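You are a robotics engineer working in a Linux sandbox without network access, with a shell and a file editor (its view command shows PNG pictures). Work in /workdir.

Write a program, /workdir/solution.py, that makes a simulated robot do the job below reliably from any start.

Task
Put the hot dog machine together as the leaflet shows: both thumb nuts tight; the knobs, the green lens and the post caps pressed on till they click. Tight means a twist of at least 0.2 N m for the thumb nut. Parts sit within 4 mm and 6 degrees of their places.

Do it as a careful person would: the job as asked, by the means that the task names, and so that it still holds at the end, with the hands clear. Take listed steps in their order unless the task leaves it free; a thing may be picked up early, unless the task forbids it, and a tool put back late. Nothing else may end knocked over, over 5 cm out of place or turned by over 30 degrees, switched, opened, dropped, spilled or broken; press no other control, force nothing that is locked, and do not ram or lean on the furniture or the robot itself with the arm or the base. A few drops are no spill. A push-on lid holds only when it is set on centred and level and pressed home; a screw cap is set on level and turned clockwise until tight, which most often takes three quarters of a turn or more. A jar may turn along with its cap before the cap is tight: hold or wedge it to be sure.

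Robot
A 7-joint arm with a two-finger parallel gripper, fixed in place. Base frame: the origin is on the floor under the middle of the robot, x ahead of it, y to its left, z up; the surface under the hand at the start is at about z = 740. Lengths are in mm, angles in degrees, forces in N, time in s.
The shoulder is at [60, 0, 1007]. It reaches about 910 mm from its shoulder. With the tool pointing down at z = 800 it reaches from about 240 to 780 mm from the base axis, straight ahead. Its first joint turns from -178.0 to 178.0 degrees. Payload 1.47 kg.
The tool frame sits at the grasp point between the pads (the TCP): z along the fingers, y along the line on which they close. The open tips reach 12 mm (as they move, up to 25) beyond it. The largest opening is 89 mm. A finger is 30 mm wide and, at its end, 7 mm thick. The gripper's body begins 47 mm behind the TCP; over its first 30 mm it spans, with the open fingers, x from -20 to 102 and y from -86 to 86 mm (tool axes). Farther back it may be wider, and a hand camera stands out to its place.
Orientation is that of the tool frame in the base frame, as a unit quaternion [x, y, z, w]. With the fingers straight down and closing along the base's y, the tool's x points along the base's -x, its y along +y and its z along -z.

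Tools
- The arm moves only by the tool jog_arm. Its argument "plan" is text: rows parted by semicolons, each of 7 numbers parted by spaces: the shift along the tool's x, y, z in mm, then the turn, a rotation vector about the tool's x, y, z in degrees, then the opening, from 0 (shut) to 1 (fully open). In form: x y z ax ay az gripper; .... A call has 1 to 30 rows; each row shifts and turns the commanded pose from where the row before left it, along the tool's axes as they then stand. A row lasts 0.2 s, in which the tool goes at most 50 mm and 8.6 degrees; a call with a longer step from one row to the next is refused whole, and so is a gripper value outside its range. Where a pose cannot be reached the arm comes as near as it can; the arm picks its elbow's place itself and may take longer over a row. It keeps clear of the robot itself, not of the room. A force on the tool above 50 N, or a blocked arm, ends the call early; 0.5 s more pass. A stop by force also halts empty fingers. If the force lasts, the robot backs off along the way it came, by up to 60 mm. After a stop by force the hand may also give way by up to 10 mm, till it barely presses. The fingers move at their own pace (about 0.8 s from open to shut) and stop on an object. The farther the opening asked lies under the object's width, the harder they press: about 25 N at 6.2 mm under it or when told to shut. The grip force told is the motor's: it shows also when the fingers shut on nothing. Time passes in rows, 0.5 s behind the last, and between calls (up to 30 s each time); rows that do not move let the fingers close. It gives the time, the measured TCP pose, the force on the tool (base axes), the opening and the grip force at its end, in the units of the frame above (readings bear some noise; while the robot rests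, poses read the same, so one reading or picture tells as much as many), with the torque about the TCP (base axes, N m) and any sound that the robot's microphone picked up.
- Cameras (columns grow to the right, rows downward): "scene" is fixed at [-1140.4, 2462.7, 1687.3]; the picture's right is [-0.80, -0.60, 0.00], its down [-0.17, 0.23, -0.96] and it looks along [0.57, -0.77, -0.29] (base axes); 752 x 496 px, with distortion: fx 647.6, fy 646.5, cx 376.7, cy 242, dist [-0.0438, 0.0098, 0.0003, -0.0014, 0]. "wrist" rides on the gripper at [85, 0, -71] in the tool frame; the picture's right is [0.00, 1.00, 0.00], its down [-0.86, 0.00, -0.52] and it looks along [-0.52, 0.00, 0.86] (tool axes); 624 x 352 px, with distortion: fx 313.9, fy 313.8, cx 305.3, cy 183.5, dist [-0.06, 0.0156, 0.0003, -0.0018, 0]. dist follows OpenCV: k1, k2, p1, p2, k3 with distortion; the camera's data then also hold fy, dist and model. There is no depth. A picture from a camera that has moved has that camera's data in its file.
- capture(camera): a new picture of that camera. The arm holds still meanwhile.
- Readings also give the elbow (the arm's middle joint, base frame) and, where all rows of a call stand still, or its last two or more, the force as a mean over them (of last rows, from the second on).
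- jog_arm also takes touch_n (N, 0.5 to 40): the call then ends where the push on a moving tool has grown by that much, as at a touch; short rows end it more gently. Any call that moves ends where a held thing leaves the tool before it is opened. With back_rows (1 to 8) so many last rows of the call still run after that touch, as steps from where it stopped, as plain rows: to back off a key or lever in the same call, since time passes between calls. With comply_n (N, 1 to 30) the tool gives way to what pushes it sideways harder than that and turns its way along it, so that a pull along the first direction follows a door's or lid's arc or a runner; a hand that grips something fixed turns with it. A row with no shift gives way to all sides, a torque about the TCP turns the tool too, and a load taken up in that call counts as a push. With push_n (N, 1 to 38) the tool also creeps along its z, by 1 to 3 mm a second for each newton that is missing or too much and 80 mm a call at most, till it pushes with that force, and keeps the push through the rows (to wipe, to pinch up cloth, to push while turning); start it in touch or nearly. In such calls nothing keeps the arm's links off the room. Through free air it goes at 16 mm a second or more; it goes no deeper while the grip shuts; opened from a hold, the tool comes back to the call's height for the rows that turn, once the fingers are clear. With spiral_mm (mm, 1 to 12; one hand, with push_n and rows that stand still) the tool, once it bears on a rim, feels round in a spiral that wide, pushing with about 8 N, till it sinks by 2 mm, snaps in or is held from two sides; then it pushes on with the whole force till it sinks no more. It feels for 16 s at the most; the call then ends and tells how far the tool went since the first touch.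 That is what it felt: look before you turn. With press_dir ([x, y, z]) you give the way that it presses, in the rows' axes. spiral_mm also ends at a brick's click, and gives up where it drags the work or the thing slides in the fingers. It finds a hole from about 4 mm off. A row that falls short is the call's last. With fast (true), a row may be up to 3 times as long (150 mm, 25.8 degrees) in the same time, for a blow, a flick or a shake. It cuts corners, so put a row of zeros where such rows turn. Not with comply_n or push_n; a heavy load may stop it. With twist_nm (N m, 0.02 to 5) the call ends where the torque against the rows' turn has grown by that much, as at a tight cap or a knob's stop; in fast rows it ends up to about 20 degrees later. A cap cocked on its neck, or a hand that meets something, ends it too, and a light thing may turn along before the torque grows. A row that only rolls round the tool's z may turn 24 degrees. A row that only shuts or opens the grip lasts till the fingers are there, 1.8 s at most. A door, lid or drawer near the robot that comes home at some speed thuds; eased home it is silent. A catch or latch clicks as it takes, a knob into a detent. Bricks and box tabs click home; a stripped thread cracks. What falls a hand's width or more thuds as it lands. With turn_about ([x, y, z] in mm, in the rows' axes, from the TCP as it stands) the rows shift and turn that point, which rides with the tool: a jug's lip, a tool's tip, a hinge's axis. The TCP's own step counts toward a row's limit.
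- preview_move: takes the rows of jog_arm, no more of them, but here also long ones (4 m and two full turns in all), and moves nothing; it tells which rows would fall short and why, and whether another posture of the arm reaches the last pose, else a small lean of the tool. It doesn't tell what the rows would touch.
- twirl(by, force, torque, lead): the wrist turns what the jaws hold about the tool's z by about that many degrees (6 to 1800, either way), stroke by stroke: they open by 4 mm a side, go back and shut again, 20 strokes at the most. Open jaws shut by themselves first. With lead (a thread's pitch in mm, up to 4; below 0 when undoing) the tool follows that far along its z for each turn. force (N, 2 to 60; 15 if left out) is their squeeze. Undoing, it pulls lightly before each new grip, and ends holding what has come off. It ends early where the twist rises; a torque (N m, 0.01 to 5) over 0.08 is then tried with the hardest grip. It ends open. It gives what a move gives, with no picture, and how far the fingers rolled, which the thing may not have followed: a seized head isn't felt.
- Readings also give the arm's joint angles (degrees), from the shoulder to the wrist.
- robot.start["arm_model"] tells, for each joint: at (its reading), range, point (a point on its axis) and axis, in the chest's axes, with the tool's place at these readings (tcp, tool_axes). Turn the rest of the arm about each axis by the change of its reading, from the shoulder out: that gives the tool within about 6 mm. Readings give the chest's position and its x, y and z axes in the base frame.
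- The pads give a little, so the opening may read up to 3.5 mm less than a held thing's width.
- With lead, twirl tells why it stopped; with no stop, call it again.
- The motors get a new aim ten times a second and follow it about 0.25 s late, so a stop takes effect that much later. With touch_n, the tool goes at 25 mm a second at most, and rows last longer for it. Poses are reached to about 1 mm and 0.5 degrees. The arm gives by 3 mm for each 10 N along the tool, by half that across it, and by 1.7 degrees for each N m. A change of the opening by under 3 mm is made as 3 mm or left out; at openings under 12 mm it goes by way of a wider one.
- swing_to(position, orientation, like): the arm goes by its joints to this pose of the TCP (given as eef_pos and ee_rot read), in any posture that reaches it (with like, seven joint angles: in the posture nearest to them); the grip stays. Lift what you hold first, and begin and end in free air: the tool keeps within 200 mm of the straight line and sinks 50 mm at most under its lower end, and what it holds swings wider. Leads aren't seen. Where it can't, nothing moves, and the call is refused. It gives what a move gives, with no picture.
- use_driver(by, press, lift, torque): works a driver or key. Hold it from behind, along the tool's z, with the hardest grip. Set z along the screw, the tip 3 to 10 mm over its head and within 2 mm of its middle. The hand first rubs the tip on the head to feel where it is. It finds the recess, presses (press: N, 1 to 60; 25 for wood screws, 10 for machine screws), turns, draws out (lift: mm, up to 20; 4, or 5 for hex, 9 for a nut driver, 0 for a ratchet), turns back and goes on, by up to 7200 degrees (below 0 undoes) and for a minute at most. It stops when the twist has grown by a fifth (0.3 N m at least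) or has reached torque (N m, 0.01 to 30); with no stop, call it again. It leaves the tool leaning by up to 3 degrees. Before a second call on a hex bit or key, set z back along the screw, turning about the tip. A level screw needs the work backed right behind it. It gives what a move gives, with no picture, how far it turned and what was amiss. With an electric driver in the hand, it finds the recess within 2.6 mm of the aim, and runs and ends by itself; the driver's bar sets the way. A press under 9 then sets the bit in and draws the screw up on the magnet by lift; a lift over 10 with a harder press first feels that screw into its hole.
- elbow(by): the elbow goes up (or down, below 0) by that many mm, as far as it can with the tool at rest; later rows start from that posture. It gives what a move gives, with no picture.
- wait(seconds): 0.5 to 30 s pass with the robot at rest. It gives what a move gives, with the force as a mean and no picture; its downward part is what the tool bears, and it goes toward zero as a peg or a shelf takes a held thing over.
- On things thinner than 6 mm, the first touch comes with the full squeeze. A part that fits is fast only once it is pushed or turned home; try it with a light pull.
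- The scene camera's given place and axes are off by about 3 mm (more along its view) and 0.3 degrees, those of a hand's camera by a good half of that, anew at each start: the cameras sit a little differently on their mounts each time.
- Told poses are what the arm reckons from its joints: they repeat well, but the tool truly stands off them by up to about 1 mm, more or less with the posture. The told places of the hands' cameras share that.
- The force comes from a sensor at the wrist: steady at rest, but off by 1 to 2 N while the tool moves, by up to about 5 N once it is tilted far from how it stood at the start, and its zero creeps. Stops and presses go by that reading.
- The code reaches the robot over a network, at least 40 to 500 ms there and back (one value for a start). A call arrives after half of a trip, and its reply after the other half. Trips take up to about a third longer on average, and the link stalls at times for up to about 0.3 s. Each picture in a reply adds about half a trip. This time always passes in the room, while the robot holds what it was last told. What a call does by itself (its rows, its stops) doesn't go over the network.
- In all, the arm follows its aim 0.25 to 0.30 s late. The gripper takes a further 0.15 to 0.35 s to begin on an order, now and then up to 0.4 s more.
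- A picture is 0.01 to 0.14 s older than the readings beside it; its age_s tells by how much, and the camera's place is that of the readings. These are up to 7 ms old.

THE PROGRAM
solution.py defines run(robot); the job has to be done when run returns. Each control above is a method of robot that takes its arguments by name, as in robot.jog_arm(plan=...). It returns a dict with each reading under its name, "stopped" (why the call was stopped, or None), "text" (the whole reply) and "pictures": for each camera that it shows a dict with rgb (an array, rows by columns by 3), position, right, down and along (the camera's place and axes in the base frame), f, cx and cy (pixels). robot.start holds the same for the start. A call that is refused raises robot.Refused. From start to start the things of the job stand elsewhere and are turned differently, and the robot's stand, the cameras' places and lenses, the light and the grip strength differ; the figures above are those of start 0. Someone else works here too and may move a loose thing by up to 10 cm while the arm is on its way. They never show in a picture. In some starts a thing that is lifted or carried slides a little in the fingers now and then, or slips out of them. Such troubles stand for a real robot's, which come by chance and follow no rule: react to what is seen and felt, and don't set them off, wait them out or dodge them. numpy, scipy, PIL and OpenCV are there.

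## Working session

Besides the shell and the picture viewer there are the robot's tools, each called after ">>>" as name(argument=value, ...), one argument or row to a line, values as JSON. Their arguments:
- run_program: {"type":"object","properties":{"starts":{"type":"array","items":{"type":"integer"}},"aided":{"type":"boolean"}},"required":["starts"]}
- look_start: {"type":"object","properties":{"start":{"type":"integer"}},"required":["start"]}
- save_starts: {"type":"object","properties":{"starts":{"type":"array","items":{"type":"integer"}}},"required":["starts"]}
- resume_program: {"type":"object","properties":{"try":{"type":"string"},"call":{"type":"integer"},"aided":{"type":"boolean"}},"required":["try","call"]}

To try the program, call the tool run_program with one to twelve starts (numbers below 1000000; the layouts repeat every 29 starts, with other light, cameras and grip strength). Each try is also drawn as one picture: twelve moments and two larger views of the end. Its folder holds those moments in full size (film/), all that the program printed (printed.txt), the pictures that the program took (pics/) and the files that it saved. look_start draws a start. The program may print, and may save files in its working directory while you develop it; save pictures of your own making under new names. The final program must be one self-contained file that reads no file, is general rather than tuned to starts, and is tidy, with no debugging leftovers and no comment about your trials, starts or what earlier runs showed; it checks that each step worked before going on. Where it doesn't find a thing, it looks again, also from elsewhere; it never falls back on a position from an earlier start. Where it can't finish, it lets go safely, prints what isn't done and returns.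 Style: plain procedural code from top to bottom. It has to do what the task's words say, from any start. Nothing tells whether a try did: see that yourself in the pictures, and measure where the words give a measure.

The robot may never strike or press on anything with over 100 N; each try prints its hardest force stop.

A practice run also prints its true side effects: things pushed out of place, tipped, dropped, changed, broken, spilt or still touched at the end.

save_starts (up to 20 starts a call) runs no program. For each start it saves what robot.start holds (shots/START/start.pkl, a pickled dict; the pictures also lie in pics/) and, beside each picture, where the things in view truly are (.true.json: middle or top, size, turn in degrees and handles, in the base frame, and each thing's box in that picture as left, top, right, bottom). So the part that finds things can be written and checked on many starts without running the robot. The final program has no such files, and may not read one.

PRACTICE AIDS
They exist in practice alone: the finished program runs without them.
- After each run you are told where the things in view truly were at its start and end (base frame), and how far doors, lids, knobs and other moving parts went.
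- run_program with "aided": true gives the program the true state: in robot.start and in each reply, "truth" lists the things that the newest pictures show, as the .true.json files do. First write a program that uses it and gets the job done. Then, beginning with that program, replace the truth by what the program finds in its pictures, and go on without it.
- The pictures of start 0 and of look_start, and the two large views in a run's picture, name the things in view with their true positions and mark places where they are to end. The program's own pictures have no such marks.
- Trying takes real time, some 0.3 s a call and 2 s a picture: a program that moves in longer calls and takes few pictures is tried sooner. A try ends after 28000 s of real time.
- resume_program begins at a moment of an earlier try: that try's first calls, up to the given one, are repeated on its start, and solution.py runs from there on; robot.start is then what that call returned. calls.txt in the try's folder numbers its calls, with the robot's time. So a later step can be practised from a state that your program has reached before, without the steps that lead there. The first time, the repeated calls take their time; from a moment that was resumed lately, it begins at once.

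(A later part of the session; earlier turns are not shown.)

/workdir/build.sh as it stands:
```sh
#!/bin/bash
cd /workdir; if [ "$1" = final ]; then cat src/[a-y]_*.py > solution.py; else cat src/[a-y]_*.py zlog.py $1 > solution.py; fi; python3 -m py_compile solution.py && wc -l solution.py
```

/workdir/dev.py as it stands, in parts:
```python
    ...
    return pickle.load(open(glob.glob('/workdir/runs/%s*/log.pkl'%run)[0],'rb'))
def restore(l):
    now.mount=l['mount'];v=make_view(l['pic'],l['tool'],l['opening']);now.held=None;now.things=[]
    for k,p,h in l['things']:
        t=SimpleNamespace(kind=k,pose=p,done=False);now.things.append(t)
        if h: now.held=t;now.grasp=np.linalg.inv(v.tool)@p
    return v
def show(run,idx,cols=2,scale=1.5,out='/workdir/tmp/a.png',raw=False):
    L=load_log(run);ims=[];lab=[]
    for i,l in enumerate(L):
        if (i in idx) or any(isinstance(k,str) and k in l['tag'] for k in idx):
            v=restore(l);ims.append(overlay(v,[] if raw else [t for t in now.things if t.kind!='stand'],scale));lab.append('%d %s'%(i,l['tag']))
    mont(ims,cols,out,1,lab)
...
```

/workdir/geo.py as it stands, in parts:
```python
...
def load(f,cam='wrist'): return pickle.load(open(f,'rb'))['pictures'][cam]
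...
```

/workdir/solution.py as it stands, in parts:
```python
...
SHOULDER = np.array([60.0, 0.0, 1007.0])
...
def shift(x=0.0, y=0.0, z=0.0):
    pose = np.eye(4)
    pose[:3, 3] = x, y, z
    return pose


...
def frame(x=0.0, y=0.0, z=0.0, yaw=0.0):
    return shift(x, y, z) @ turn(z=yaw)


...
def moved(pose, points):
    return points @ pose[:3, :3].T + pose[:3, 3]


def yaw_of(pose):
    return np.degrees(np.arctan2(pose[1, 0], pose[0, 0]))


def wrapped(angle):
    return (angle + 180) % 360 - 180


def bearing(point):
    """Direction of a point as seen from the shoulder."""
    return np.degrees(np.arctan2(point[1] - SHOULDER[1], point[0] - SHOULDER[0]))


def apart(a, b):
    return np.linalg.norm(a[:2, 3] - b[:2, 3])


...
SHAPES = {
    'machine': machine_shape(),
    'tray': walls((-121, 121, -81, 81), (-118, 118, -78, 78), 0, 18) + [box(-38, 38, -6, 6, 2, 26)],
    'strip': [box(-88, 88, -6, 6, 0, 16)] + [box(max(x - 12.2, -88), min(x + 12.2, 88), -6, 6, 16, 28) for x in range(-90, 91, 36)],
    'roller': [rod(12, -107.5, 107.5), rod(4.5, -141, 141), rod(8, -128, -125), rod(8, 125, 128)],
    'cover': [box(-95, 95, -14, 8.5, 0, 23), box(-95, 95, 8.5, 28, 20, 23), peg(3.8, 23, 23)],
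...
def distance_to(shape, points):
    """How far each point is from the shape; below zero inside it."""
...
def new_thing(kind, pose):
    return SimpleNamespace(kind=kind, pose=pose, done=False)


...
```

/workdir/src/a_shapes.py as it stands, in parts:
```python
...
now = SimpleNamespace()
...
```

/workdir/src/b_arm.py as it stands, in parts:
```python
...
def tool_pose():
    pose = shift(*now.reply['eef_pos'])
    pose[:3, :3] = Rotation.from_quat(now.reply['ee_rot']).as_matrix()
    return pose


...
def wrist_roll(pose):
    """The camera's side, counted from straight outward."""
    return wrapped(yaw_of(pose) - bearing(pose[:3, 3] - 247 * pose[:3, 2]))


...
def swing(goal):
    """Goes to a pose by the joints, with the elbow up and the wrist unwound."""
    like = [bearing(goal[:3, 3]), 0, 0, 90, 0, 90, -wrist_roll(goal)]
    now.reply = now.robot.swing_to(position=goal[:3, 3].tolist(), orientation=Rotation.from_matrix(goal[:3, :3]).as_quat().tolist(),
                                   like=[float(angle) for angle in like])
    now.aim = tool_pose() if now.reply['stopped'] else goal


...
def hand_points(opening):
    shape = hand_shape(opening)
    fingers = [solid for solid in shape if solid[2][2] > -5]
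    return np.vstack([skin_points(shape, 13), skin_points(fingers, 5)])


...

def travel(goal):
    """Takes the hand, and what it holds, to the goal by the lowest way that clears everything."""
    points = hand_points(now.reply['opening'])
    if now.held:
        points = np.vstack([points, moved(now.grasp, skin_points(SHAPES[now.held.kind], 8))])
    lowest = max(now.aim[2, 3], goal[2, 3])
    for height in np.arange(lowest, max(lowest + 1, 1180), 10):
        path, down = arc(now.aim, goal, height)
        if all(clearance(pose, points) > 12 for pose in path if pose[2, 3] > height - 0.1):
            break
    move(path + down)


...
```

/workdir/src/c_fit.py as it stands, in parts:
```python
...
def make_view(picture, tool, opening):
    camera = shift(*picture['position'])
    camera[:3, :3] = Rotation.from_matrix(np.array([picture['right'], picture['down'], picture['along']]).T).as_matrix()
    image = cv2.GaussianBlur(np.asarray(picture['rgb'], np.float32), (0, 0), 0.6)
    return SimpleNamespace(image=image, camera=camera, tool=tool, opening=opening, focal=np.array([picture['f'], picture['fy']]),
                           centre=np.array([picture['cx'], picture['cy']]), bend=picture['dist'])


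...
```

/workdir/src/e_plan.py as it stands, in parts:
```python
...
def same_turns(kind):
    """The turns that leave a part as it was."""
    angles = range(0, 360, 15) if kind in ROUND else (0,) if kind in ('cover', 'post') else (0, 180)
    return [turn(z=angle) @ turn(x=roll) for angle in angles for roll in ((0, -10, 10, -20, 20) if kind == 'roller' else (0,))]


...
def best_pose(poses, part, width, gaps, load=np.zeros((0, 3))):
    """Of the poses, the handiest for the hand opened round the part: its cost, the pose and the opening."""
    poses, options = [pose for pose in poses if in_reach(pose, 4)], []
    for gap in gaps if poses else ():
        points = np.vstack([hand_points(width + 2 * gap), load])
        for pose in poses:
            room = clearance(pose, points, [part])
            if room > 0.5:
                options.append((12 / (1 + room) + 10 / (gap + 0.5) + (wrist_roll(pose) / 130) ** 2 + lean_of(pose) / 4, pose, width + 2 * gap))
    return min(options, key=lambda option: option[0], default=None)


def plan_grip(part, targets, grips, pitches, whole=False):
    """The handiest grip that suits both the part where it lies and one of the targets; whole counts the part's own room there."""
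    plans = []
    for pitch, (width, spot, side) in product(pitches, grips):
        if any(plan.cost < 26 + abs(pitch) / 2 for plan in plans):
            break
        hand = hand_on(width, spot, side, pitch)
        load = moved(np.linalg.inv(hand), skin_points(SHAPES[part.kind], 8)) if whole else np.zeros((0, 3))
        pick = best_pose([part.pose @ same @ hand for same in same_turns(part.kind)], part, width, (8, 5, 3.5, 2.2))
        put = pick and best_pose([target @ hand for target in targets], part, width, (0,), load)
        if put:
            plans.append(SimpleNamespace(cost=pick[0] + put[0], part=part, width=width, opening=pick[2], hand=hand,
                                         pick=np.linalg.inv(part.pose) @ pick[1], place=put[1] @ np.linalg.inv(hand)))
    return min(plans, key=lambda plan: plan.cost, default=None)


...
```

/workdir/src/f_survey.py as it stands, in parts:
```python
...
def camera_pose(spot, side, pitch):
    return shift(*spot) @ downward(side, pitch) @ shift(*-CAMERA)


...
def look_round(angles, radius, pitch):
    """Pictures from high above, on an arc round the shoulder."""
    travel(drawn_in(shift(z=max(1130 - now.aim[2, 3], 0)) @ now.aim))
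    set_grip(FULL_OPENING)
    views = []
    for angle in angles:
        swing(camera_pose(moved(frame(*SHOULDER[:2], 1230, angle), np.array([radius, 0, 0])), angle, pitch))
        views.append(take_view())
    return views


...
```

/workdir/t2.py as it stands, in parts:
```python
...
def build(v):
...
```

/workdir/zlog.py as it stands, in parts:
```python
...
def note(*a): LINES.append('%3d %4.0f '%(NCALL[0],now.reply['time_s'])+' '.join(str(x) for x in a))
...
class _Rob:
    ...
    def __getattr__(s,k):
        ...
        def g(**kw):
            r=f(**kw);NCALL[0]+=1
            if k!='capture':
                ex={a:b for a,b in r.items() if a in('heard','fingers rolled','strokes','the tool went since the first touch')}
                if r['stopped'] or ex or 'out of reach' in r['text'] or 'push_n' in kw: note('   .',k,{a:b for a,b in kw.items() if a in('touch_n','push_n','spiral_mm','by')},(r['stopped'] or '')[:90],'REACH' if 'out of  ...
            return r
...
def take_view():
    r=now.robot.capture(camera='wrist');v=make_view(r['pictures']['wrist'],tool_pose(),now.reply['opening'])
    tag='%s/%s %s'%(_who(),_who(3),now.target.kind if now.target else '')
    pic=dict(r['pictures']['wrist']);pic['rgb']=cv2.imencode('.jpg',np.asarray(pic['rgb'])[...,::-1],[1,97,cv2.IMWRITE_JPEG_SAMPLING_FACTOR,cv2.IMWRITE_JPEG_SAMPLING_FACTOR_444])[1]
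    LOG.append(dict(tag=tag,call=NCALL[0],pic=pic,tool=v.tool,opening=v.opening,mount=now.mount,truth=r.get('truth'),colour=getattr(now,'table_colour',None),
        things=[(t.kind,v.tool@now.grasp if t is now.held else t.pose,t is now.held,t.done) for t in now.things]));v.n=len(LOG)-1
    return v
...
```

```bash
cd /workdir && cat runs/014_start4/notes.txt | cut -c1-200; cat mont.py
```

```text
  6    9   fit find_machine machine v1 [ 0.3 -5.7  0.   0.   0.  -0.5] q0.61
 28   41   fit survey machine v10 [-0.4 -0.5  0.   0.   0.   0.1] q0.86
 28   41  find holder 1/1 [([618, -6, 740], 87)]
 28   41   fit find_guard post v10 [ 0.5 -1.7  0.   0.1 -0.2 -0. ] q0.70
 28   41   fit find_guard post v10 [-0.3 -1.2  0.  -0.1  0.3 -0. ] q0.73
 28   41   fit find_guard pane v10 [ 1.  -0.5  0.   0.2 -0.   0.5] q0.65
 28   41  find tray 1/1 [([381, -273, 740], 4)]
 28   41  find strip 2/2 [([474, 559, 740], 9), ([397, 485, 740], 173)]
 28   41  find roller 5/5 [([471, 370, 764], 179), ([470, 325, 764], 179), ([472, 411, 764], 179), ([470, 279, 764], 179), ([469, 235, 764], 179)]
 28   41   fit find_parts roller v10 [-0.2  0.   0.   0.   0.   0. ] q0.69
 28   41   fit find_parts roller v10 [-0.1 -0.1  0.   0.   0.   0.1] q0.69
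 28   41   fit find_parts roller v10 [ 0.   0.2  0.   0.   0.  -0. ] q0.68
 28   41   fit find_parts roller v10 [-0.1 -0.1  0.   0.   0.   0. ] q0.68
 28   41   fit find_parts roller v10 [-0.  -0.1  0.   0.   0.   0. ] q0.71
 28   41  find cover 2/2 [([396, -414, 740], -6), ([351, -507, 740], 11)]
 28   41  find nut 2/2 [([394, -576, 740], 0), ([792, -397, 740], 0)]
 28   41  find lens 1/1 [([747, 143, 740], 0)]
 28   41  find knob 2/2 [([572, -468, 740], 0), ([565, -316, 740], 0)]
 28   41  find cap 2/2 [([625, -270, 740], 0), ([322, -595, 740], 0)]
 50  123   fit survey machine v17 [0.2 0.4 0.  0.  0.  0. ] q0.86
 50  123 == tray at [ 381. -273.  740.] cost 23.7 open 28 roll 44 85 lean 0 0 fit_part
 54  138   fit refit tray v18 [ 0.2  0.1  0.   0.   0.  -0.1] q0.56
 58  144   fit refit tray v19 [-0.8  0.3  0.   0.   0.  -0.1] q0.43
 61  148   held 12.1
 63  153   fit follow_slide tray v20 [-0.   0.2  1.5 -0.   0.1 -0. ] q0.48
 63  153   fit follow_slide tray v21 [-0.2  1.  -0.5 -0.  -0.   0. ] q0.34
 65  155    . jog_arm {'touch_n': 5} stopped in row 19: the force on the tool changed by as much as was asked; the commanded po  {} F [-0.3, -0.3, -2.8] M [0.04, -0.03, 0.0] open 12.1
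 65  160    feel_down True [-0.1  0.  -2.   0.1 -0.2 -0.1]
 71  168   fit is_seated tray v22 [ 0.2 -0.1 -0.2  0.2 -0.2 -0.3] q0.66
 71  168 == strip at [474. 559. 740.] cost 25.2 open 28 roll -43 -22 lean 0 0 fit_part
 75  178   fit refit strip v23 [ 0.3 -0.4  0.   0.   0.  -0. ] q0.86
 79  184   fit refit strip v24 [0.2 0.1 0.  0.  0.  0. ] q0.77
 82  189   held 12.1
 84  194   fit follow_slide strip v25 [-0.   1.1 -0.1  0.   0.5 -0. ] q0.78
 84  194   fit follow_slide strip v26 [-0.5  1.2 -0.1 -0.   0.8  0. ] q0.73
 86  196    . jog_arm {'touch_n': 5} stopped in row 6: the force on the tool changed by as much as was asked; the commanded pos  {} F [-1.0, -0.5, 1.0] M [-0.05, -0.1, -0.04] open 12.1
 86  198    feel_down True [ 0.7 -0.9  8.3 -0.2 -0.   0.1]
 87  198    . jog_arm {'push_n': 10, 'spiral_mm': 3} stopped in row 8: it sank and bears again, or is held from two sides; the commanded pose i  {'the tool went since the first touch': [-0.9, -0.1, -8
 87  201    push_down None [-1.1 -0.7  0.2  0.1  0.7  0. ]
 93  210   fit is_seated strip v27 [-1.2  0.5 -0.5 -0.2  0.2  0. ] q0.94
 93  210 == strip at [397. 485. 740.] cost 25.4 open 28 roll -61 13 lean 0 0 fit_part
 97  217   fit refit strip v28 [-0.4 -0.1  0.   0.   0.  -0. ] q0.92
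101  223   fit refit strip v29 [-0.3  0.2  0.   0.   0.   0.1] q0.72
104  228   held 12.1
107  236   fit follow_slide strip v30 [-0.2  1.5 -0.1  0.   0.6 -0. ] q0.84
107  236   fit follow_slide strip v31 [ 0.7  1.2 -2.8  0.  -2.2  0. ] q0.75
109  238    . jog_arm {'touch_n': 5} stopped in row 5: the force on the tool changed by as much as was asked; the commanded pos  {} F [-0.8, -0.4, 0.8] M [0.02, -0.07, -0.01] open 12.1
109  240    feel_down True [ 0.6 -0.5  8.8  0.1  0.   0. ]
110  240    . jog_arm {'push_n': 10, 'spiral_mm': 3} stopped in row 8: it sank and bears again, or is held from two sides; the commanded pose i  {'the tool went since the first touch': [-0.2, -0.1, -8
110  244    push_down None [-0.1 -0.8  0.1 -0.   0.6  0.1]
116  252   fit is_seated strip v32 [-0.9  0.3 -1.2  0.1  0.4 -0. ] q0.97
116  252 == roller at [469. 235. 764.] cost 25.5 open 34 roll -31 83 lean 0 0 fit_part
120  260   fit refit roller v33 [-0.4  0.   0.   0.   0.  -0.1] q0.73
124  266   fit refit roller v34 [0.  0.2 0.  0.  0.  0.1] q0.92
127  271   held 23.6
129  276   fit follow_slide roller v35 [0.  1.3 1.2 0.  0.  0. ] q0.94
129  276   fit follow_slide roller v36 [-0.   0.2 -0.8 -0.   1.8  0. ] q0.83
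131  277    . jog_arm {'touch_n': 5} stopped in row 10: the force on the tool changed by as much as was asked; the commanded po  {} F [-0.1, -0.1, -1.4] M [0.07, -0.05, -0.01] open 23.6
131  280    feel_down True [-0.  -0.2  0.2  0.2  0.  -0.3]
137  290   fit is_seated roller v37 [ 0.1  0.8  0.8 -0.  -1.2  0.2] q0.81
137  290 == roller at [470. 279. 764.] cost 28.8 open 34 roll -35 85 lean 0 10 fit_part
141  298   fit refit roller v38 [-0.3  0.4  0.   0.   0.  -0.1] q0.86
145  304   fit refit roller v39 [ 0. -0.  0.  0.  0. -0.] q0.74
148  308   held 23.6
150  314   fit follow_slide roller v40 [-0.   0.9  1.3  0.  -0.1  0. ] q0.97
150  314   fit follow_slide roller v41 [-0.   0.4  1.2 -0.  -0.1  0. ] q0.84
152  315    . jog_arm {'touch_n': 5} stopped in row 10: the force on the tool changed by as much as was asked; the commanded po  {} F [0.3, -1.1, -0.8] M [0.03, 0.02, -0.02] open 23.6
152  318    feel_down True [ 0.4  0.4  0.   0.1  0.1 -0.2]
158  327   fit is_seated roller v42 [-0.6  0.2 -5.   0.   0.8 -0.4] q0.67
158  327 == roller at [471. 326. 764.] cost 29.6 open 34 roll -39 85 lean 0 10 fit_part
162  336   fit refit roller v43 [-0.7  0.2  0.   0.   0.  -0.1] q0.76
166  342   fit refit roller v44 [0.  0.1 0.  0.  0.  0. ] q0.88
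169  346   held 23.6
171  351   fit follow_slide roller v45 [-0.2  0.2 -6.6 -0.   1.3  0. ] q0.60
171  351   fit follow_slide roller v46 [-0.   0.9 -1.1 -0.   1.4 -0. ] q0.83
173  353    . jog_arm {'touch_n': 5} stopped in row 10: the force on the tool changed by as much as was asked; the commanded po  {} F [0.6, -0.9, -1.3] M [0.03, 0.0, 0.0] open 23.6
173  356    feel_down True [ 0.   0.8  0.9  0.1  0.2 -0.1]
179  365   fit is_seated roller v47 [-0.7  1.1 -4.9 -0.   1.1 -0.1] q0.87
179  365 == roller at [472. 369. 764.] cost 30.7 open 31 roll -43 86 lean 0 10 fit_part
183  373   fit refit roller v48 [-0.   1.2  0.   0.   0.  -1.1] q0.67
187  380   fit refit roller v49 [-0.  -1.4  0.   0.   0.  -0.3] q0.30
190  384   held 23.6
192  389   fit follow_slide roller v50 [-0.2  0.4 -5.7  0.   1.5 -0. ] q0.60
192  389   fit follow_slide roller v51 [ 0.   1.   0.7  0.   0.3 -0. ] q0.91
194  390    . jog_arm {'touch_n': 5} stopped in row 10: the force on the tool changed by as much as was asked; the commanded po  {} F [-0.3, -1.2, 0.8] M [0.14, -0.06, 0.0] open 23.6
194  393    feel_down True [ 0.1  0.7 -0.1  0.1  0.  -0.2]
200  402   fit is_seated roller v52 [-0.2  0.2 -1.9  0.  -0.3 -0.1] q0.85
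200  402 == roller at [472. 411. 764.] cost 27.2 open 40 roll -46 86 lean 0 10 fit_part
204  411   fit refit roller v53 [-0.7 -0.9  0.   0.   0.  -0. ] q0.82
208  418   fit refit roller v54 [ 0.  -0.2  0.   0.   0.  -0. ] q0.93
211  422   held 23.6
213  427   fit follow_slide roller v55 [-0.   1.3  0.9 -0.  -0.   0. ] q0.94
213  427   fit follow_slide roller v56 [ 0.   0.4 -0.1  0.  -0.2  0. ] q0.96
215  429    . jog_arm {'touch_n': 5} stopped in row 11: the force on the tool changed by as much as was asked; the commanded po  {} F [-0.4, -0.6, 0.6] M [0.11, -0.08, 0.0] open 23.6
215  432    feel_down True [ 0.1  0.1  0.5  0.2 -0.2 -0.2]
221  442   fit is_seated roller v57 [-0.1  0.9 -0.6 -0.  -0.8  0.1] q0.91
221  442 == cover at [ 396. -414.  740.] cost 22.8 open 58 roll 44 10 lean 0 0 do_step
225  451   fit refit cover v58 [-0.4 -0.3  0.   0.   0.  -0. ] q0.98
229  457   fit refit cover v59 [-0.3  0.   0.   0.   0.   0. ] q1.00
232  462   held 41.9
234  465    . jog_arm {'touch_n': 3} stopped in row 7: the force on the tool changed by as much as was asked; the commanded pos  {} F [-0.1, -0.4, 0.2] M [0.02, -0.06, 0.0] open 41.9
234  467    feel_down True [ 0.3 -0.6  0.  -0.1  0.1  0.3]
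236  470 == cover at [ 428. -276.  740.] cost 22.7 open 58 roll 10 10 lean 0 0 do_step
240  476   fit refit cover v61 [-0.1  0.6  0.   0.   0.   0.4] q1.00
244  482   fit refit cover v62 [-0.3  0.   0.   0.   0.   0. ] q0.65
247  488   held 41.9
249  489    . jog_arm {'touch_n': 3} stopped in row 7: the force on the tool changed by as much as was asked; the commanded pos  {} F [-0.4, -0.3, 0.3] M [0.05, -0.08, 0.02] open 41.9
249  491    feel_down True [0.3 0.  0.1 0.2 0.  0. ]
251  494 == cover at [ 428. -276.  740.] cost 22.7 open 58 roll 10 10 lean 0 0 do_step
255  500   fit refit cover v64 [0.3 1.1 0.  0.  0.  0.1] q0.99
259  506   fit refit cover v65 [-0.5  0.2  0.   0.   0.  -0. ] q0.75
262  511   held 41.9
264  513    . jog_arm {'touch_n': 3} stopped in row 7: the force on the tool changed by as much as was asked; the commanded pos  {} F [-0.4, -0.4, 2.1] M [0.18, 0.14, 0.0] open 41.9
264  515    feel_down True [ 0.5  0.1 -0.   0.2  0.  -0.1]
266  518 == cover at [ 428. -276.  740.] cost 22.7 open 58 roll 10 10 lean 0 0 do_step
270  524   fit refit cover v67 [-0.   0.9  0.   0.   0.   0.2] q1.00
274  530   fit refit cover v68 [-0.6  0.2  0.   0.   0.   0. ] q0.90
277  535   held 41.9
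279  536    . jog_arm {'touch_n': 3} stopped in row 7: the force on the tool changed by as much as was asked; the commanded pos  {} F [-0.7, 0.0, 1.1] M [-0.01, -0.17, 0.02] open 41.9
279  538    feel_down True [ 0.1  0.4 -0.1  0.2  0.  -0.1]
281  542 == cover at [ 428. -276.  740.] cost 22.7 open 58 roll 10 10 lean 0 0 do_step
285  547   fit refit cover v70 [0.4 1.4 0.  0.  0.  0.1] q1.00
289  553   fit refit cover v71 [-0.   0.   0.   0.   0.   0.1] q0.61
292  558   held 41.9
294  560    . jog_arm {'touch_n': 3} stopped in row 7: the force on the tool changed by as much as was asked; the commanded pos  {} F [-0.6, -0.1, -0.1] M [0.02, -0.1, 0.02] open 41.9
294  562    feel_down True [ 0.6  0.1 -0.2  0.   0.  -0.1]
296  566 == cover at [ 428. -276.  740.] cost 22.7 open 58 roll 10 10 lean 0 0 do_step
300  571   fit refit cover v73 [1.1 1.3 0.  0.  0.  0.1] q0.87
304  577   fit refit cover v74 [-0.6  0.1  0.   0.   0.  -0.1] q1.00
307  582   held 41.9
309  584    . jog_arm {'touch_n': 3} stopped in row 7: the force on the tool changed by as much as was asked; the commanded pos  {} F [-0.8, -0.3, 2.6] M [0.21, 0.14, -0.01] open 41.9
309  586    feel_down True [ 0.7 -0.   0.  -0.1 -0.1 -0.1]
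311  589 == cover at [ 428. -276.  740.] cost 22.7 open 58 roll 10 10 lean 0 0 do_step
315  595   fit refit cover v76 [-0.2  1.   0.   0.   0.   0.1] q1.00
319  601   fit refit cover v77 [-0.   0.2  0.   0.   0.  -0. ] q0.71
322  606   held 41.9
324  607    . jog_arm {'touch_n': 3} stopped in row 7: the force on the tool changed by as much as was asked; the commanded pos  {} F [-0.7, 0.0, 0.9] M [-0.06, -0.23, 0.03] open 41.9
324  610    feel_down True [ 0.9 -0.3  0.3 -0.  -0.1 -0.1]
import sys, pickle, numpy as np, cv2
from PIL import Image
def mont(ims, cols, out, scale=1.0, labels=None):
    ims=[cv2.resize(i,None,fx=scale,fy=scale,interpolation=cv2.INTER_AREA if scale<1 else cv2.INTER_CUBIC) if scale!=1 else i.copy() for i in ims]
    h=max(i.shape[0] for i in ims); w=max(i.shape[1] for i in ims)
    rows=(len(ims)+cols-1)//cols
    M=np.zeros((rows*h,cols*w,3),np.uint8)
    for k,i in enumerate(ims):
        i=np.ascontiguousarray(i)
        if labels: cv2.putText(i,str(labels[k]),(4,16),0,0.55,(255,255,0),2)
        M[k//cols*h:k//cols*h+i.shape[0],k%cols*w:k%cols*w+i.shape[1]]=i
    Image.fromarray(M).save(out)
```

```bash
cd /workdir && python3 - <<'E'
s=open('dev.py').read()
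a=s.index('def restore(l):');b=s.index('def show(')
s=s[:a]+'''def restore(l):
    pic=dict(l['pic']);pic['rgb']=cv2.imdecode(pic['rgb'],1)[...,::-1]
    now.mount=l['mount'];v=make_view(pic,l['tool'],l['opening']);now.held=None;now.things=[];now.table_colour=l['colour'];v.tag=l['tag'];v.truth=l['truth']
    for k,p,h,d in l['things']:
        t=SimpleNamespace(kind=k,pose=p,done=d);now.things.append(t)
        if k=='machine': now.machine=t
        if h: now.held=t;now.grasp=np.linalg.inv(v.tool)@p
    return v
'''+s[b:]
open('dev.py','w').write(s)
E
cat > sh.py <<'E'
from dev import *
a=sys.argv[1:];raw='raw' in a;cols=2;sc=1.5
idx=[]
for x in a[1:]:
    if x=='raw':continue
    if x.startswith('c='): cols=int(x[2:])
    elif x.startswith('s='): sc=float(x[2:])
    elif x.isdigit(): idx.append(int(x))
    else: idx.append(x)
show(a[0],idx,cols,sc,raw=raw)
E
python3 sh.py 014_start0 28 29 32 42
```

```text
(no output)
```

View /workdir/tmp/a.png

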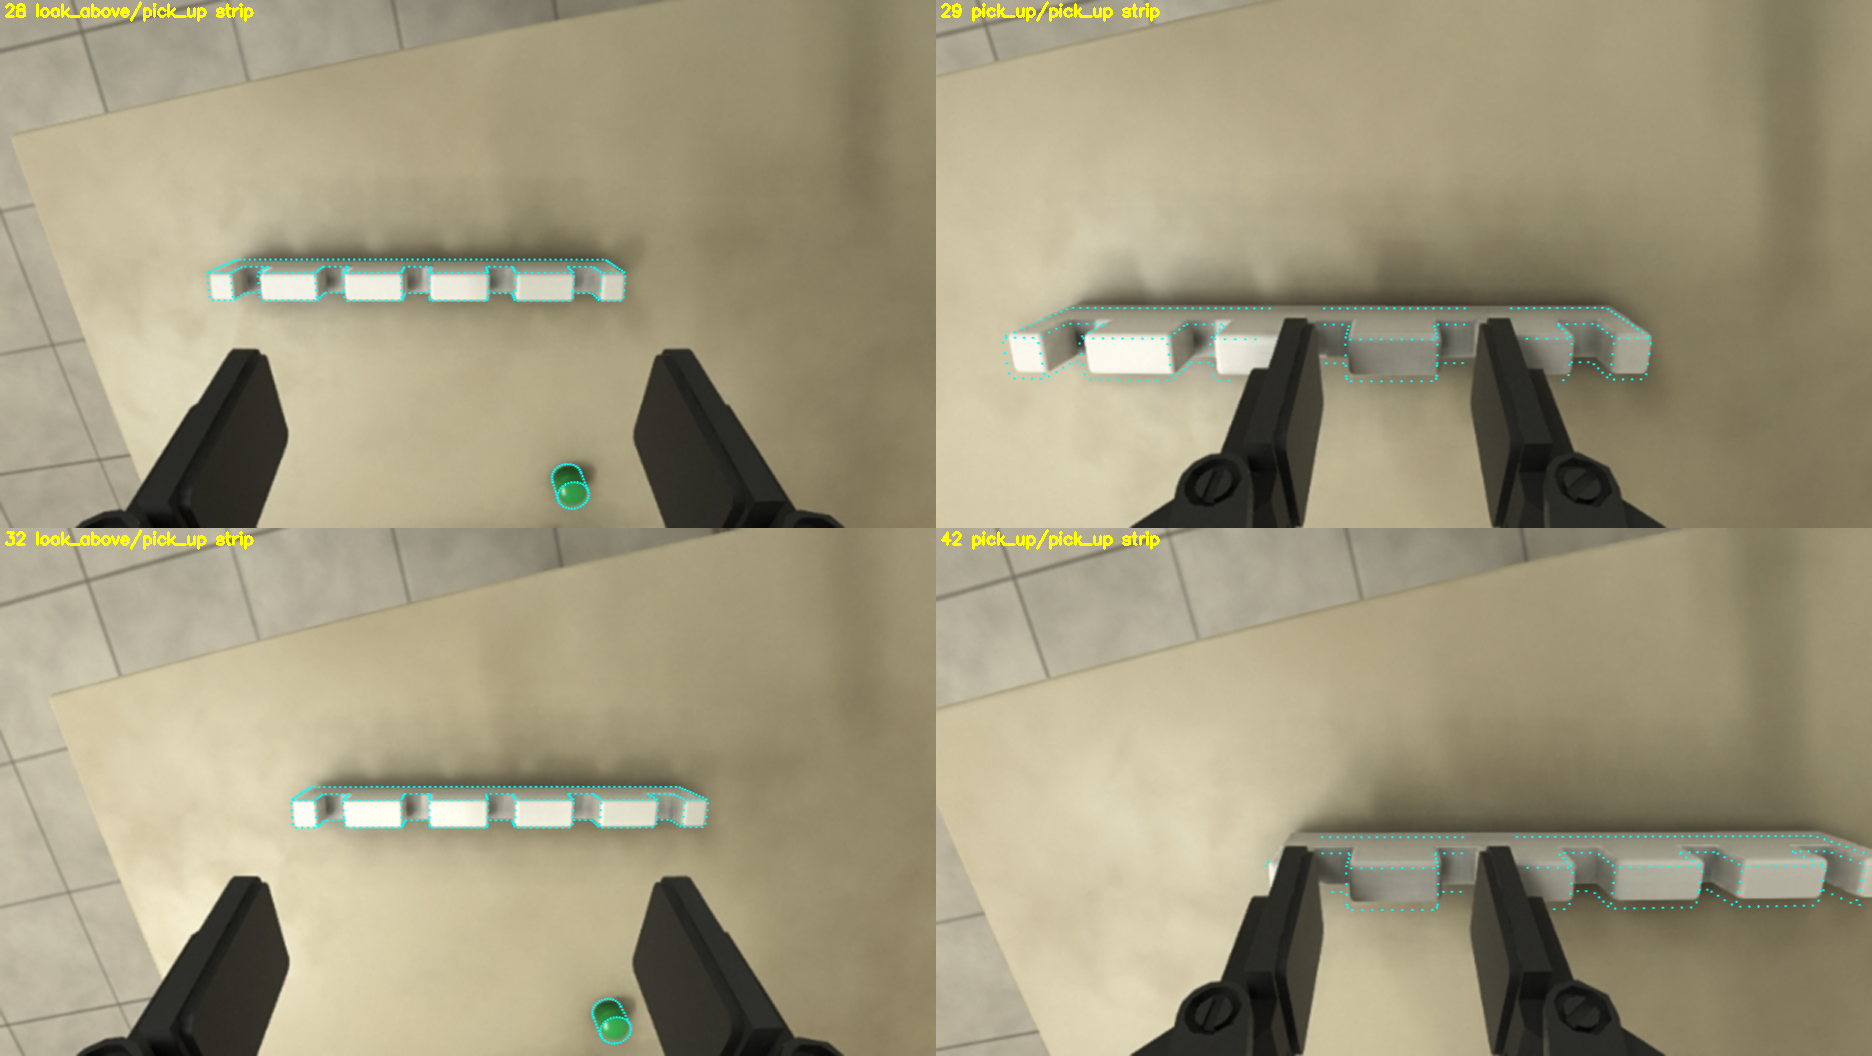

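```bash
cd /workdir && for s in 1 3 24; do echo == $s; tail -n 5 runs/014_start$s/notes.txt | cut -c1-200; tail -n 4 runs/014_start$s/calls.txt | cut -c1-300; grep -v '^$' runs/014_start$s/printed.txt | tail -n 14 | grep -E 'in |Refused' | cut -c1-200; done; grep -h "find " runs/014_start23/notes.txt | head -12 | cut -c1-200
```

```text
== 1
168  334   held 23.6
170  338   fit follow_slide roller v45 [ 0.  -0.1  0.8 -0.   0.1  0. ] q0.95
170  338   fit follow_slide roller v46 [ 0.   1.3  0.7  0.   0.1 -0. ] q0.95
172  340    . jog_arm {'touch_n': 5} stopped in row 10: the force on the tool changed by as much as was asked; the commanded po  {} F [-0.9, 0.6, -1.6] M [-0.1, -0.05, -0.06] open 23.6
172  343    feel_down True [-0.4  0.3  0.2 -0.1  0.   0.1]
172 342.8 s jog_arm
173 344.4 s jog_arm
174 346.0 s jog_arm
175 347.9 s jog_arm
  File "solution.py", line 314, in swing
                                   like=[float(angle) for angle in like])
  File "solution.py", line 1096, in g
Refused: it found no way there; nothing moved
== 3
127  242   held 23.5
129  247   fit follow_slide roller v35 [ 0.  -0.7  0.8 -0.   0.1  0. ] q0.97
129  247   fit follow_slide roller v36 [-0.  -0.1 -0.4 -0.   0.9  0. ] q0.81
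131  248    . jog_arm {'touch_n': 5} stopped in row 10: the force on the tool changed by as much as was asked; the commanded po  {} F [-0.7, 0.4, 0.1] M [-0.08, 0.04, -0.02] open 23.5
131  250    feel_down True [ 0.2 -0.4 -0.2 -0.  -0.   0.1]
131 250.2 s jog_arm
132 251.6 s jog_arm
133 253.0 s jog_arm
134 254.8 s jog_arm
  File "solution.py", line 314, in swing
                                   like=[float(angle) for angle in like])
  File "solution.py", line 1096, in g
Refused: it found no way there; nothing moved
== 24
 28   33  find cover 2/2 [([331, -221, 740], 0), ([285, -389, 740], 62)]
 28   33  find nut 2/2 [([400, -352, 740], 0), ([511, -127, 740], 0)]
 28   33  find lens 1/1 [([518, 591, 740], 0)]
 28   33  find knob 2/2 [([573, -238, 740], 0), ([400, -408, 740], 0)]
 28   33  find cap 2/2 [([578, -65, 740], 0), ([574, -375, 740], 0)]
42 92.8 s jog_arm
43 94.6 s swing_to
44 94.6 s capture
45 97.9 s jog_arm
  File "solution.py", line 314, in swing
                                   like=[float(angle) for angle in like])
  File "solution.py", line 1096, in g
Refused: it found no way there; nothing moved
 28   37  find holder 1/1 [([568, 145, 740], 86)]
 28   37  find tray 1/1 [([355, -79, 740], 0)]
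 28   37  find strip 2/2 [([381, 695, 740], -2), ([308, 767, 740], 27)]
 28   37  find roller 5/5 [([464, 525, 763], 178), ([381, 437, 764], 179), ([382, 481, 764], 179), ([384, 613, 764], 179), ([384, 571, 764], 179)]
 28   37  find cover 2/2 [([701, -229, 740], -31), ([343, -345, 740], 154)]
 28   37  find nut 2/2 [([255, -231, 740], 0), ([550, -212, 740], 0)]
 28   37  find lens 1/1 [([645, 356, 740], 0)]
 28   37  find knob 2/2 [([678, 6, 740], 0), ([336, -238, 740], 0)]
 28   37  find cap 2/2 [([551, -140, 740], 0), ([422, -213, 740], 0)]
 94  187  find strip 2/2 [([308, 769, 740], 27), ([382, 697, 740], 178)]
117  225  find strip 2/2 [([382, 697, 740], 178), ([308, 770, 740], 27)]
140  262  find strip 2/2 [([382, 700, 740], 178), ([308, 772, 740], 27)]
```

```bash
cd /workdir && python3 - <<'E'
import re
def sub(f,a,b):
    s=open(f).read();assert a in s,(f,a);open(f,'w').write(s.replace(a,b,1))
sub('src/b_arm.py','''    """Goes to a pose by the joints, with the elbow up and the wrist unwound."""
    like = [bearing(goal[:3, 3]), 0, 0, 90, 0, 90, -wrist_roll(goal)]
    now.reply = now.robot.swing_to(position=goal[:3, 3].tolist(), orientation=Rotation.from_matrix(goal[:3, :3]).as_quat().tolist(),
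                                   like=[float(angle) for angle in like])
    now.aim = tool_pose() if now.reply['stopped'] else goal
''','''    """Goes to a pose by the joints, with the elbow up and the wrist unwound; tells whether there was such a way."""
    like = [float(bearing(goal[:3, 3])), 0, 0, 90, 0, 90, -float(wrist_roll(goal))]
    try:
        now.reply = now.robot.swing_to(position=goal[:3, 3].tolist(), orientation=Rotation.from_matrix(goal[:3, :3]).as_quat().tolist(), like=like)
    except now.robot.Refused:
        return False
    now.aim = tool_pose() if now.reply['stopped'] else goal
    return True
''')
sub('src/b_arm.py','''    travel(goal)
    swing(goal)
''','''    travel(goal)
    if abs(wrapped(now.reply['joint angles'][2])) > 8:
        swing(goal)
''')
sub('src/f_survey.py','''        swing(camera_pose(moved(frame(*SHOULDER[:2], 1230, angle), np.array([radius, 0, 0])), angle, pitch))
''','''        pose = camera_pose(moved(frame(*SHOULDER[:2], 1230, angle), np.array([radius, 0, 0])), angle, pitch)
        if not swing(pose):
            travel(pose)
''')
sub('src/e_plan.py','''        points = np.vstack([hand_points(width + 2 * gap), load])
        for pose in poses:
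''','''        points = np.vstack([hand_points(width + 2 * gap), load])
        for pose in poses:
''')
sub('src/e_plan.py','''        pick = best_pose([part.pose @ same @ hand for same in same_turns(part.kind)], part, width, (8, 5, 3.5, 2.2))
        put = pick and best_pose([target @ hand for target in targets], part, width, (0,), load)
''','''        gaps = [gap for gap in (8, 5, 3.5, 2.2) if distance_to(SHAPES[part.kind], moved(hand, hand_points(width + 2 * gap))).min() > 0.5]
        pick = best_pose([part.pose @ same @ hand for same in same_turns(part.kind)], part, width, gaps)
        put = pick and best_pose([shift(z=4) @ target @ hand for target in targets], part, width, (0,), load)
''')
sub('src/e_plan.py','place=put[1] @ np.linalg.inv(hand)))','place=shift(z=-4) @ put[1] @ np.linalg.inv(hand)))')
sub('src/e_plan.py','load[','load[') if False else None
sub('zlog.py',"colour=getattr(now,'table_colour',None),","colour=getattr(now,'table_colour',None),patch=now.free_patch,grip=now.grip,aim=now.aim,joints=now.reply['joint angles'],")
sub('zlog.py',"            r=f(**kw);NCALL[0]+=1\n","""            try: r=f(**kw)
            except s.Refused as e:
                note('   REFUSED',k,str(e)[:80],np.array(now.reply['joint angles']),now.aim[:3,3].round());raise
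            NCALL[0]+=1
""")
E
cat > res.py <<'E'
"""python3 res.py RUN CALL : builds solution.py that resumes with the state logged at that call"""
import sys,pickle,glob,os,numpy as np
run,call=sys.argv[1],int(sys.argv[2])
L=pickle.load(open(glob.glob('/workdir/runs/%s*/log.pkl'%run)[0],'rb'))
l=[x for x in L if x['call']==call][0]
T=lambda a:None if a is None else np.round(a,6).tolist()
patch=l.get('patch')
if patch is None:
    tr=[p for x in L for k,p,h,d in x['things'] if k=='tray' and not h and not d];patch=tr[-1] if tr else None
open('/workdir/tmp/res_extra.py','w').write('''
def survey():
    NCALL[0]=%d
    now.mount=np.array(%r);now.table_colour=np.array(%r);now.free_patch=np.array(%r);now.grip=%r
    now.things=[SimpleNamespace(**dict(vars(new_thing(k,np.array(p))),done=d)) for k,p,d in %r]
    now.machine=[t for t in now.things if t.kind=='machine'][0];p=now.machine.pose
    now.ahead=bearing(p[:3,3])+(yaw_of(p)-bearing(p[:3,3]))%%180-90
_do=do_step
def do_step(kind,place):
    if any(t.kind==kind and t.done and apart(t.pose,now.machine.pose@place)<12 for t in now.things): return True
    return _do(kind,place)
'''%(call,T(l['mount']),T(l['colour']),T(patch),float(l.get('grip',l['opening'])),[(k,T(p),d) for k,p,h,d in l['things']]))
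os.system('cd /workdir && ./build.sh "tmp/res_extra.py %s"'%' '.join(sys.argv[3:]))
E
python3 res.py 014_start4 221
```

```text
1162 solution.py
```

>>> resume_program(
  try="014_start4",
  call=221,
)

```text
start 4: the program ran to its end; ended at 1892 s after 593 calls; force stops 0; side effects: none; picture: runs/015_start4/film.png
truly, at the start (base frame, mm): hot dog machine middle [424.0, 8.0, 800.0], turned -94.0 degrees; grease tray middle [381.0, -274.0, 753.0], turned 4.0 degrees; steel roller middle [472.0, 410.0, 764.0], turned -1.0 degrees; steel roller middle [472.0, 368.0, 764.0], turned -1.0 degrees; steel roller middle [471.0, 324.0, 764.0], turned -1.0 degrees; steel roller middle [470.0, 278.0, 764.0], turned -1.0 degrees; steel roller middle [470.0, 234.0, 764.0], turned -1.0 degrees; bearing strip middle [398.0, 484.0, 754.0], turned -97.0 degrees; bearing cover middle [397.0, -408.0, 751.0], turned -96.0 degrees; guard post middle [626.0, 179.0, 823.0], turned 88.0 degrees; bearing strip middle [475.0, 558.0, 754.0], turned 99.0 degrees; bearing cover middle [350.0, -502.0, 751.0], turned -79.0 degrees; guard post middle [612.0, -194.0, 823.0], turned -92.0 degrees; guard pane middle [621.0, -8.0, 804.0], turned -92.0 degrees; thumb nut middle [394.0, -577.0, 747.0], turned -49.0 degrees; heat knob middle [572.0, -469.0, 750.0], turned 162.0 degrees
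truly, at the end (base frame, mm): hot dog machine middle [424.0, 8.0, 800.0], turned -94.0 degrees; grease tray middle [457.0, 6.0, 803.0], turned 85.0 degrees; steel roller middle [527.0, 1.0, 835.0], turned 85.0 degrees; steel roller middle [492.0, 4.0, 835.0], turned 86.0 degrees; steel roller middle [455.0, 7.0, 835.0], turned 85.0 degrees; steel roller middle [420.0, 10.0, 835.0], turned 86.0 degrees; steel roller middle [384.0, 13.0, 835.0], turned 86.0 degrees; bearing strip middle [445.0, -129.0, 829.0], turned -95.0 degrees; bearing cover middle [446.0, -137.0, 836.0], turned -95.0 degrees; guard post middle [332.0, -134.0, 870.0], turned -94.0 degrees; bearing cover middle [468.0, 149.0, 836.0], turned 85.0 degrees; guard post middle [355.0, 162.0, 870.0], turned 85.0 degrees; guard pane middle [619.0, -6.0, 804.0], turned -92.0 degrees; heat knob middle [314.0, -44.0, 807.0], turned -161.0 degrees; post cap middle [322.0, -596.0, 748.0], turned -16.0 degrees; thumb nut middle [445.0, -145.0, 855.0], turned 34.0 degrees
Trying again: the knob did not go in
Trying again: the pane stuck in the grooves
Trying again: the pane stuck in the grooves
Trying again: the pane stuck in the grooves
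Trying again: the pane stuck in the grooves
Trying again: the pane stuck in the grooves
Trying again: the pane stuck in the grooves
Trying again: the pane stuck in the grooves
Not done: pane
done 17 calls 814 pics 94 cpu 11
```

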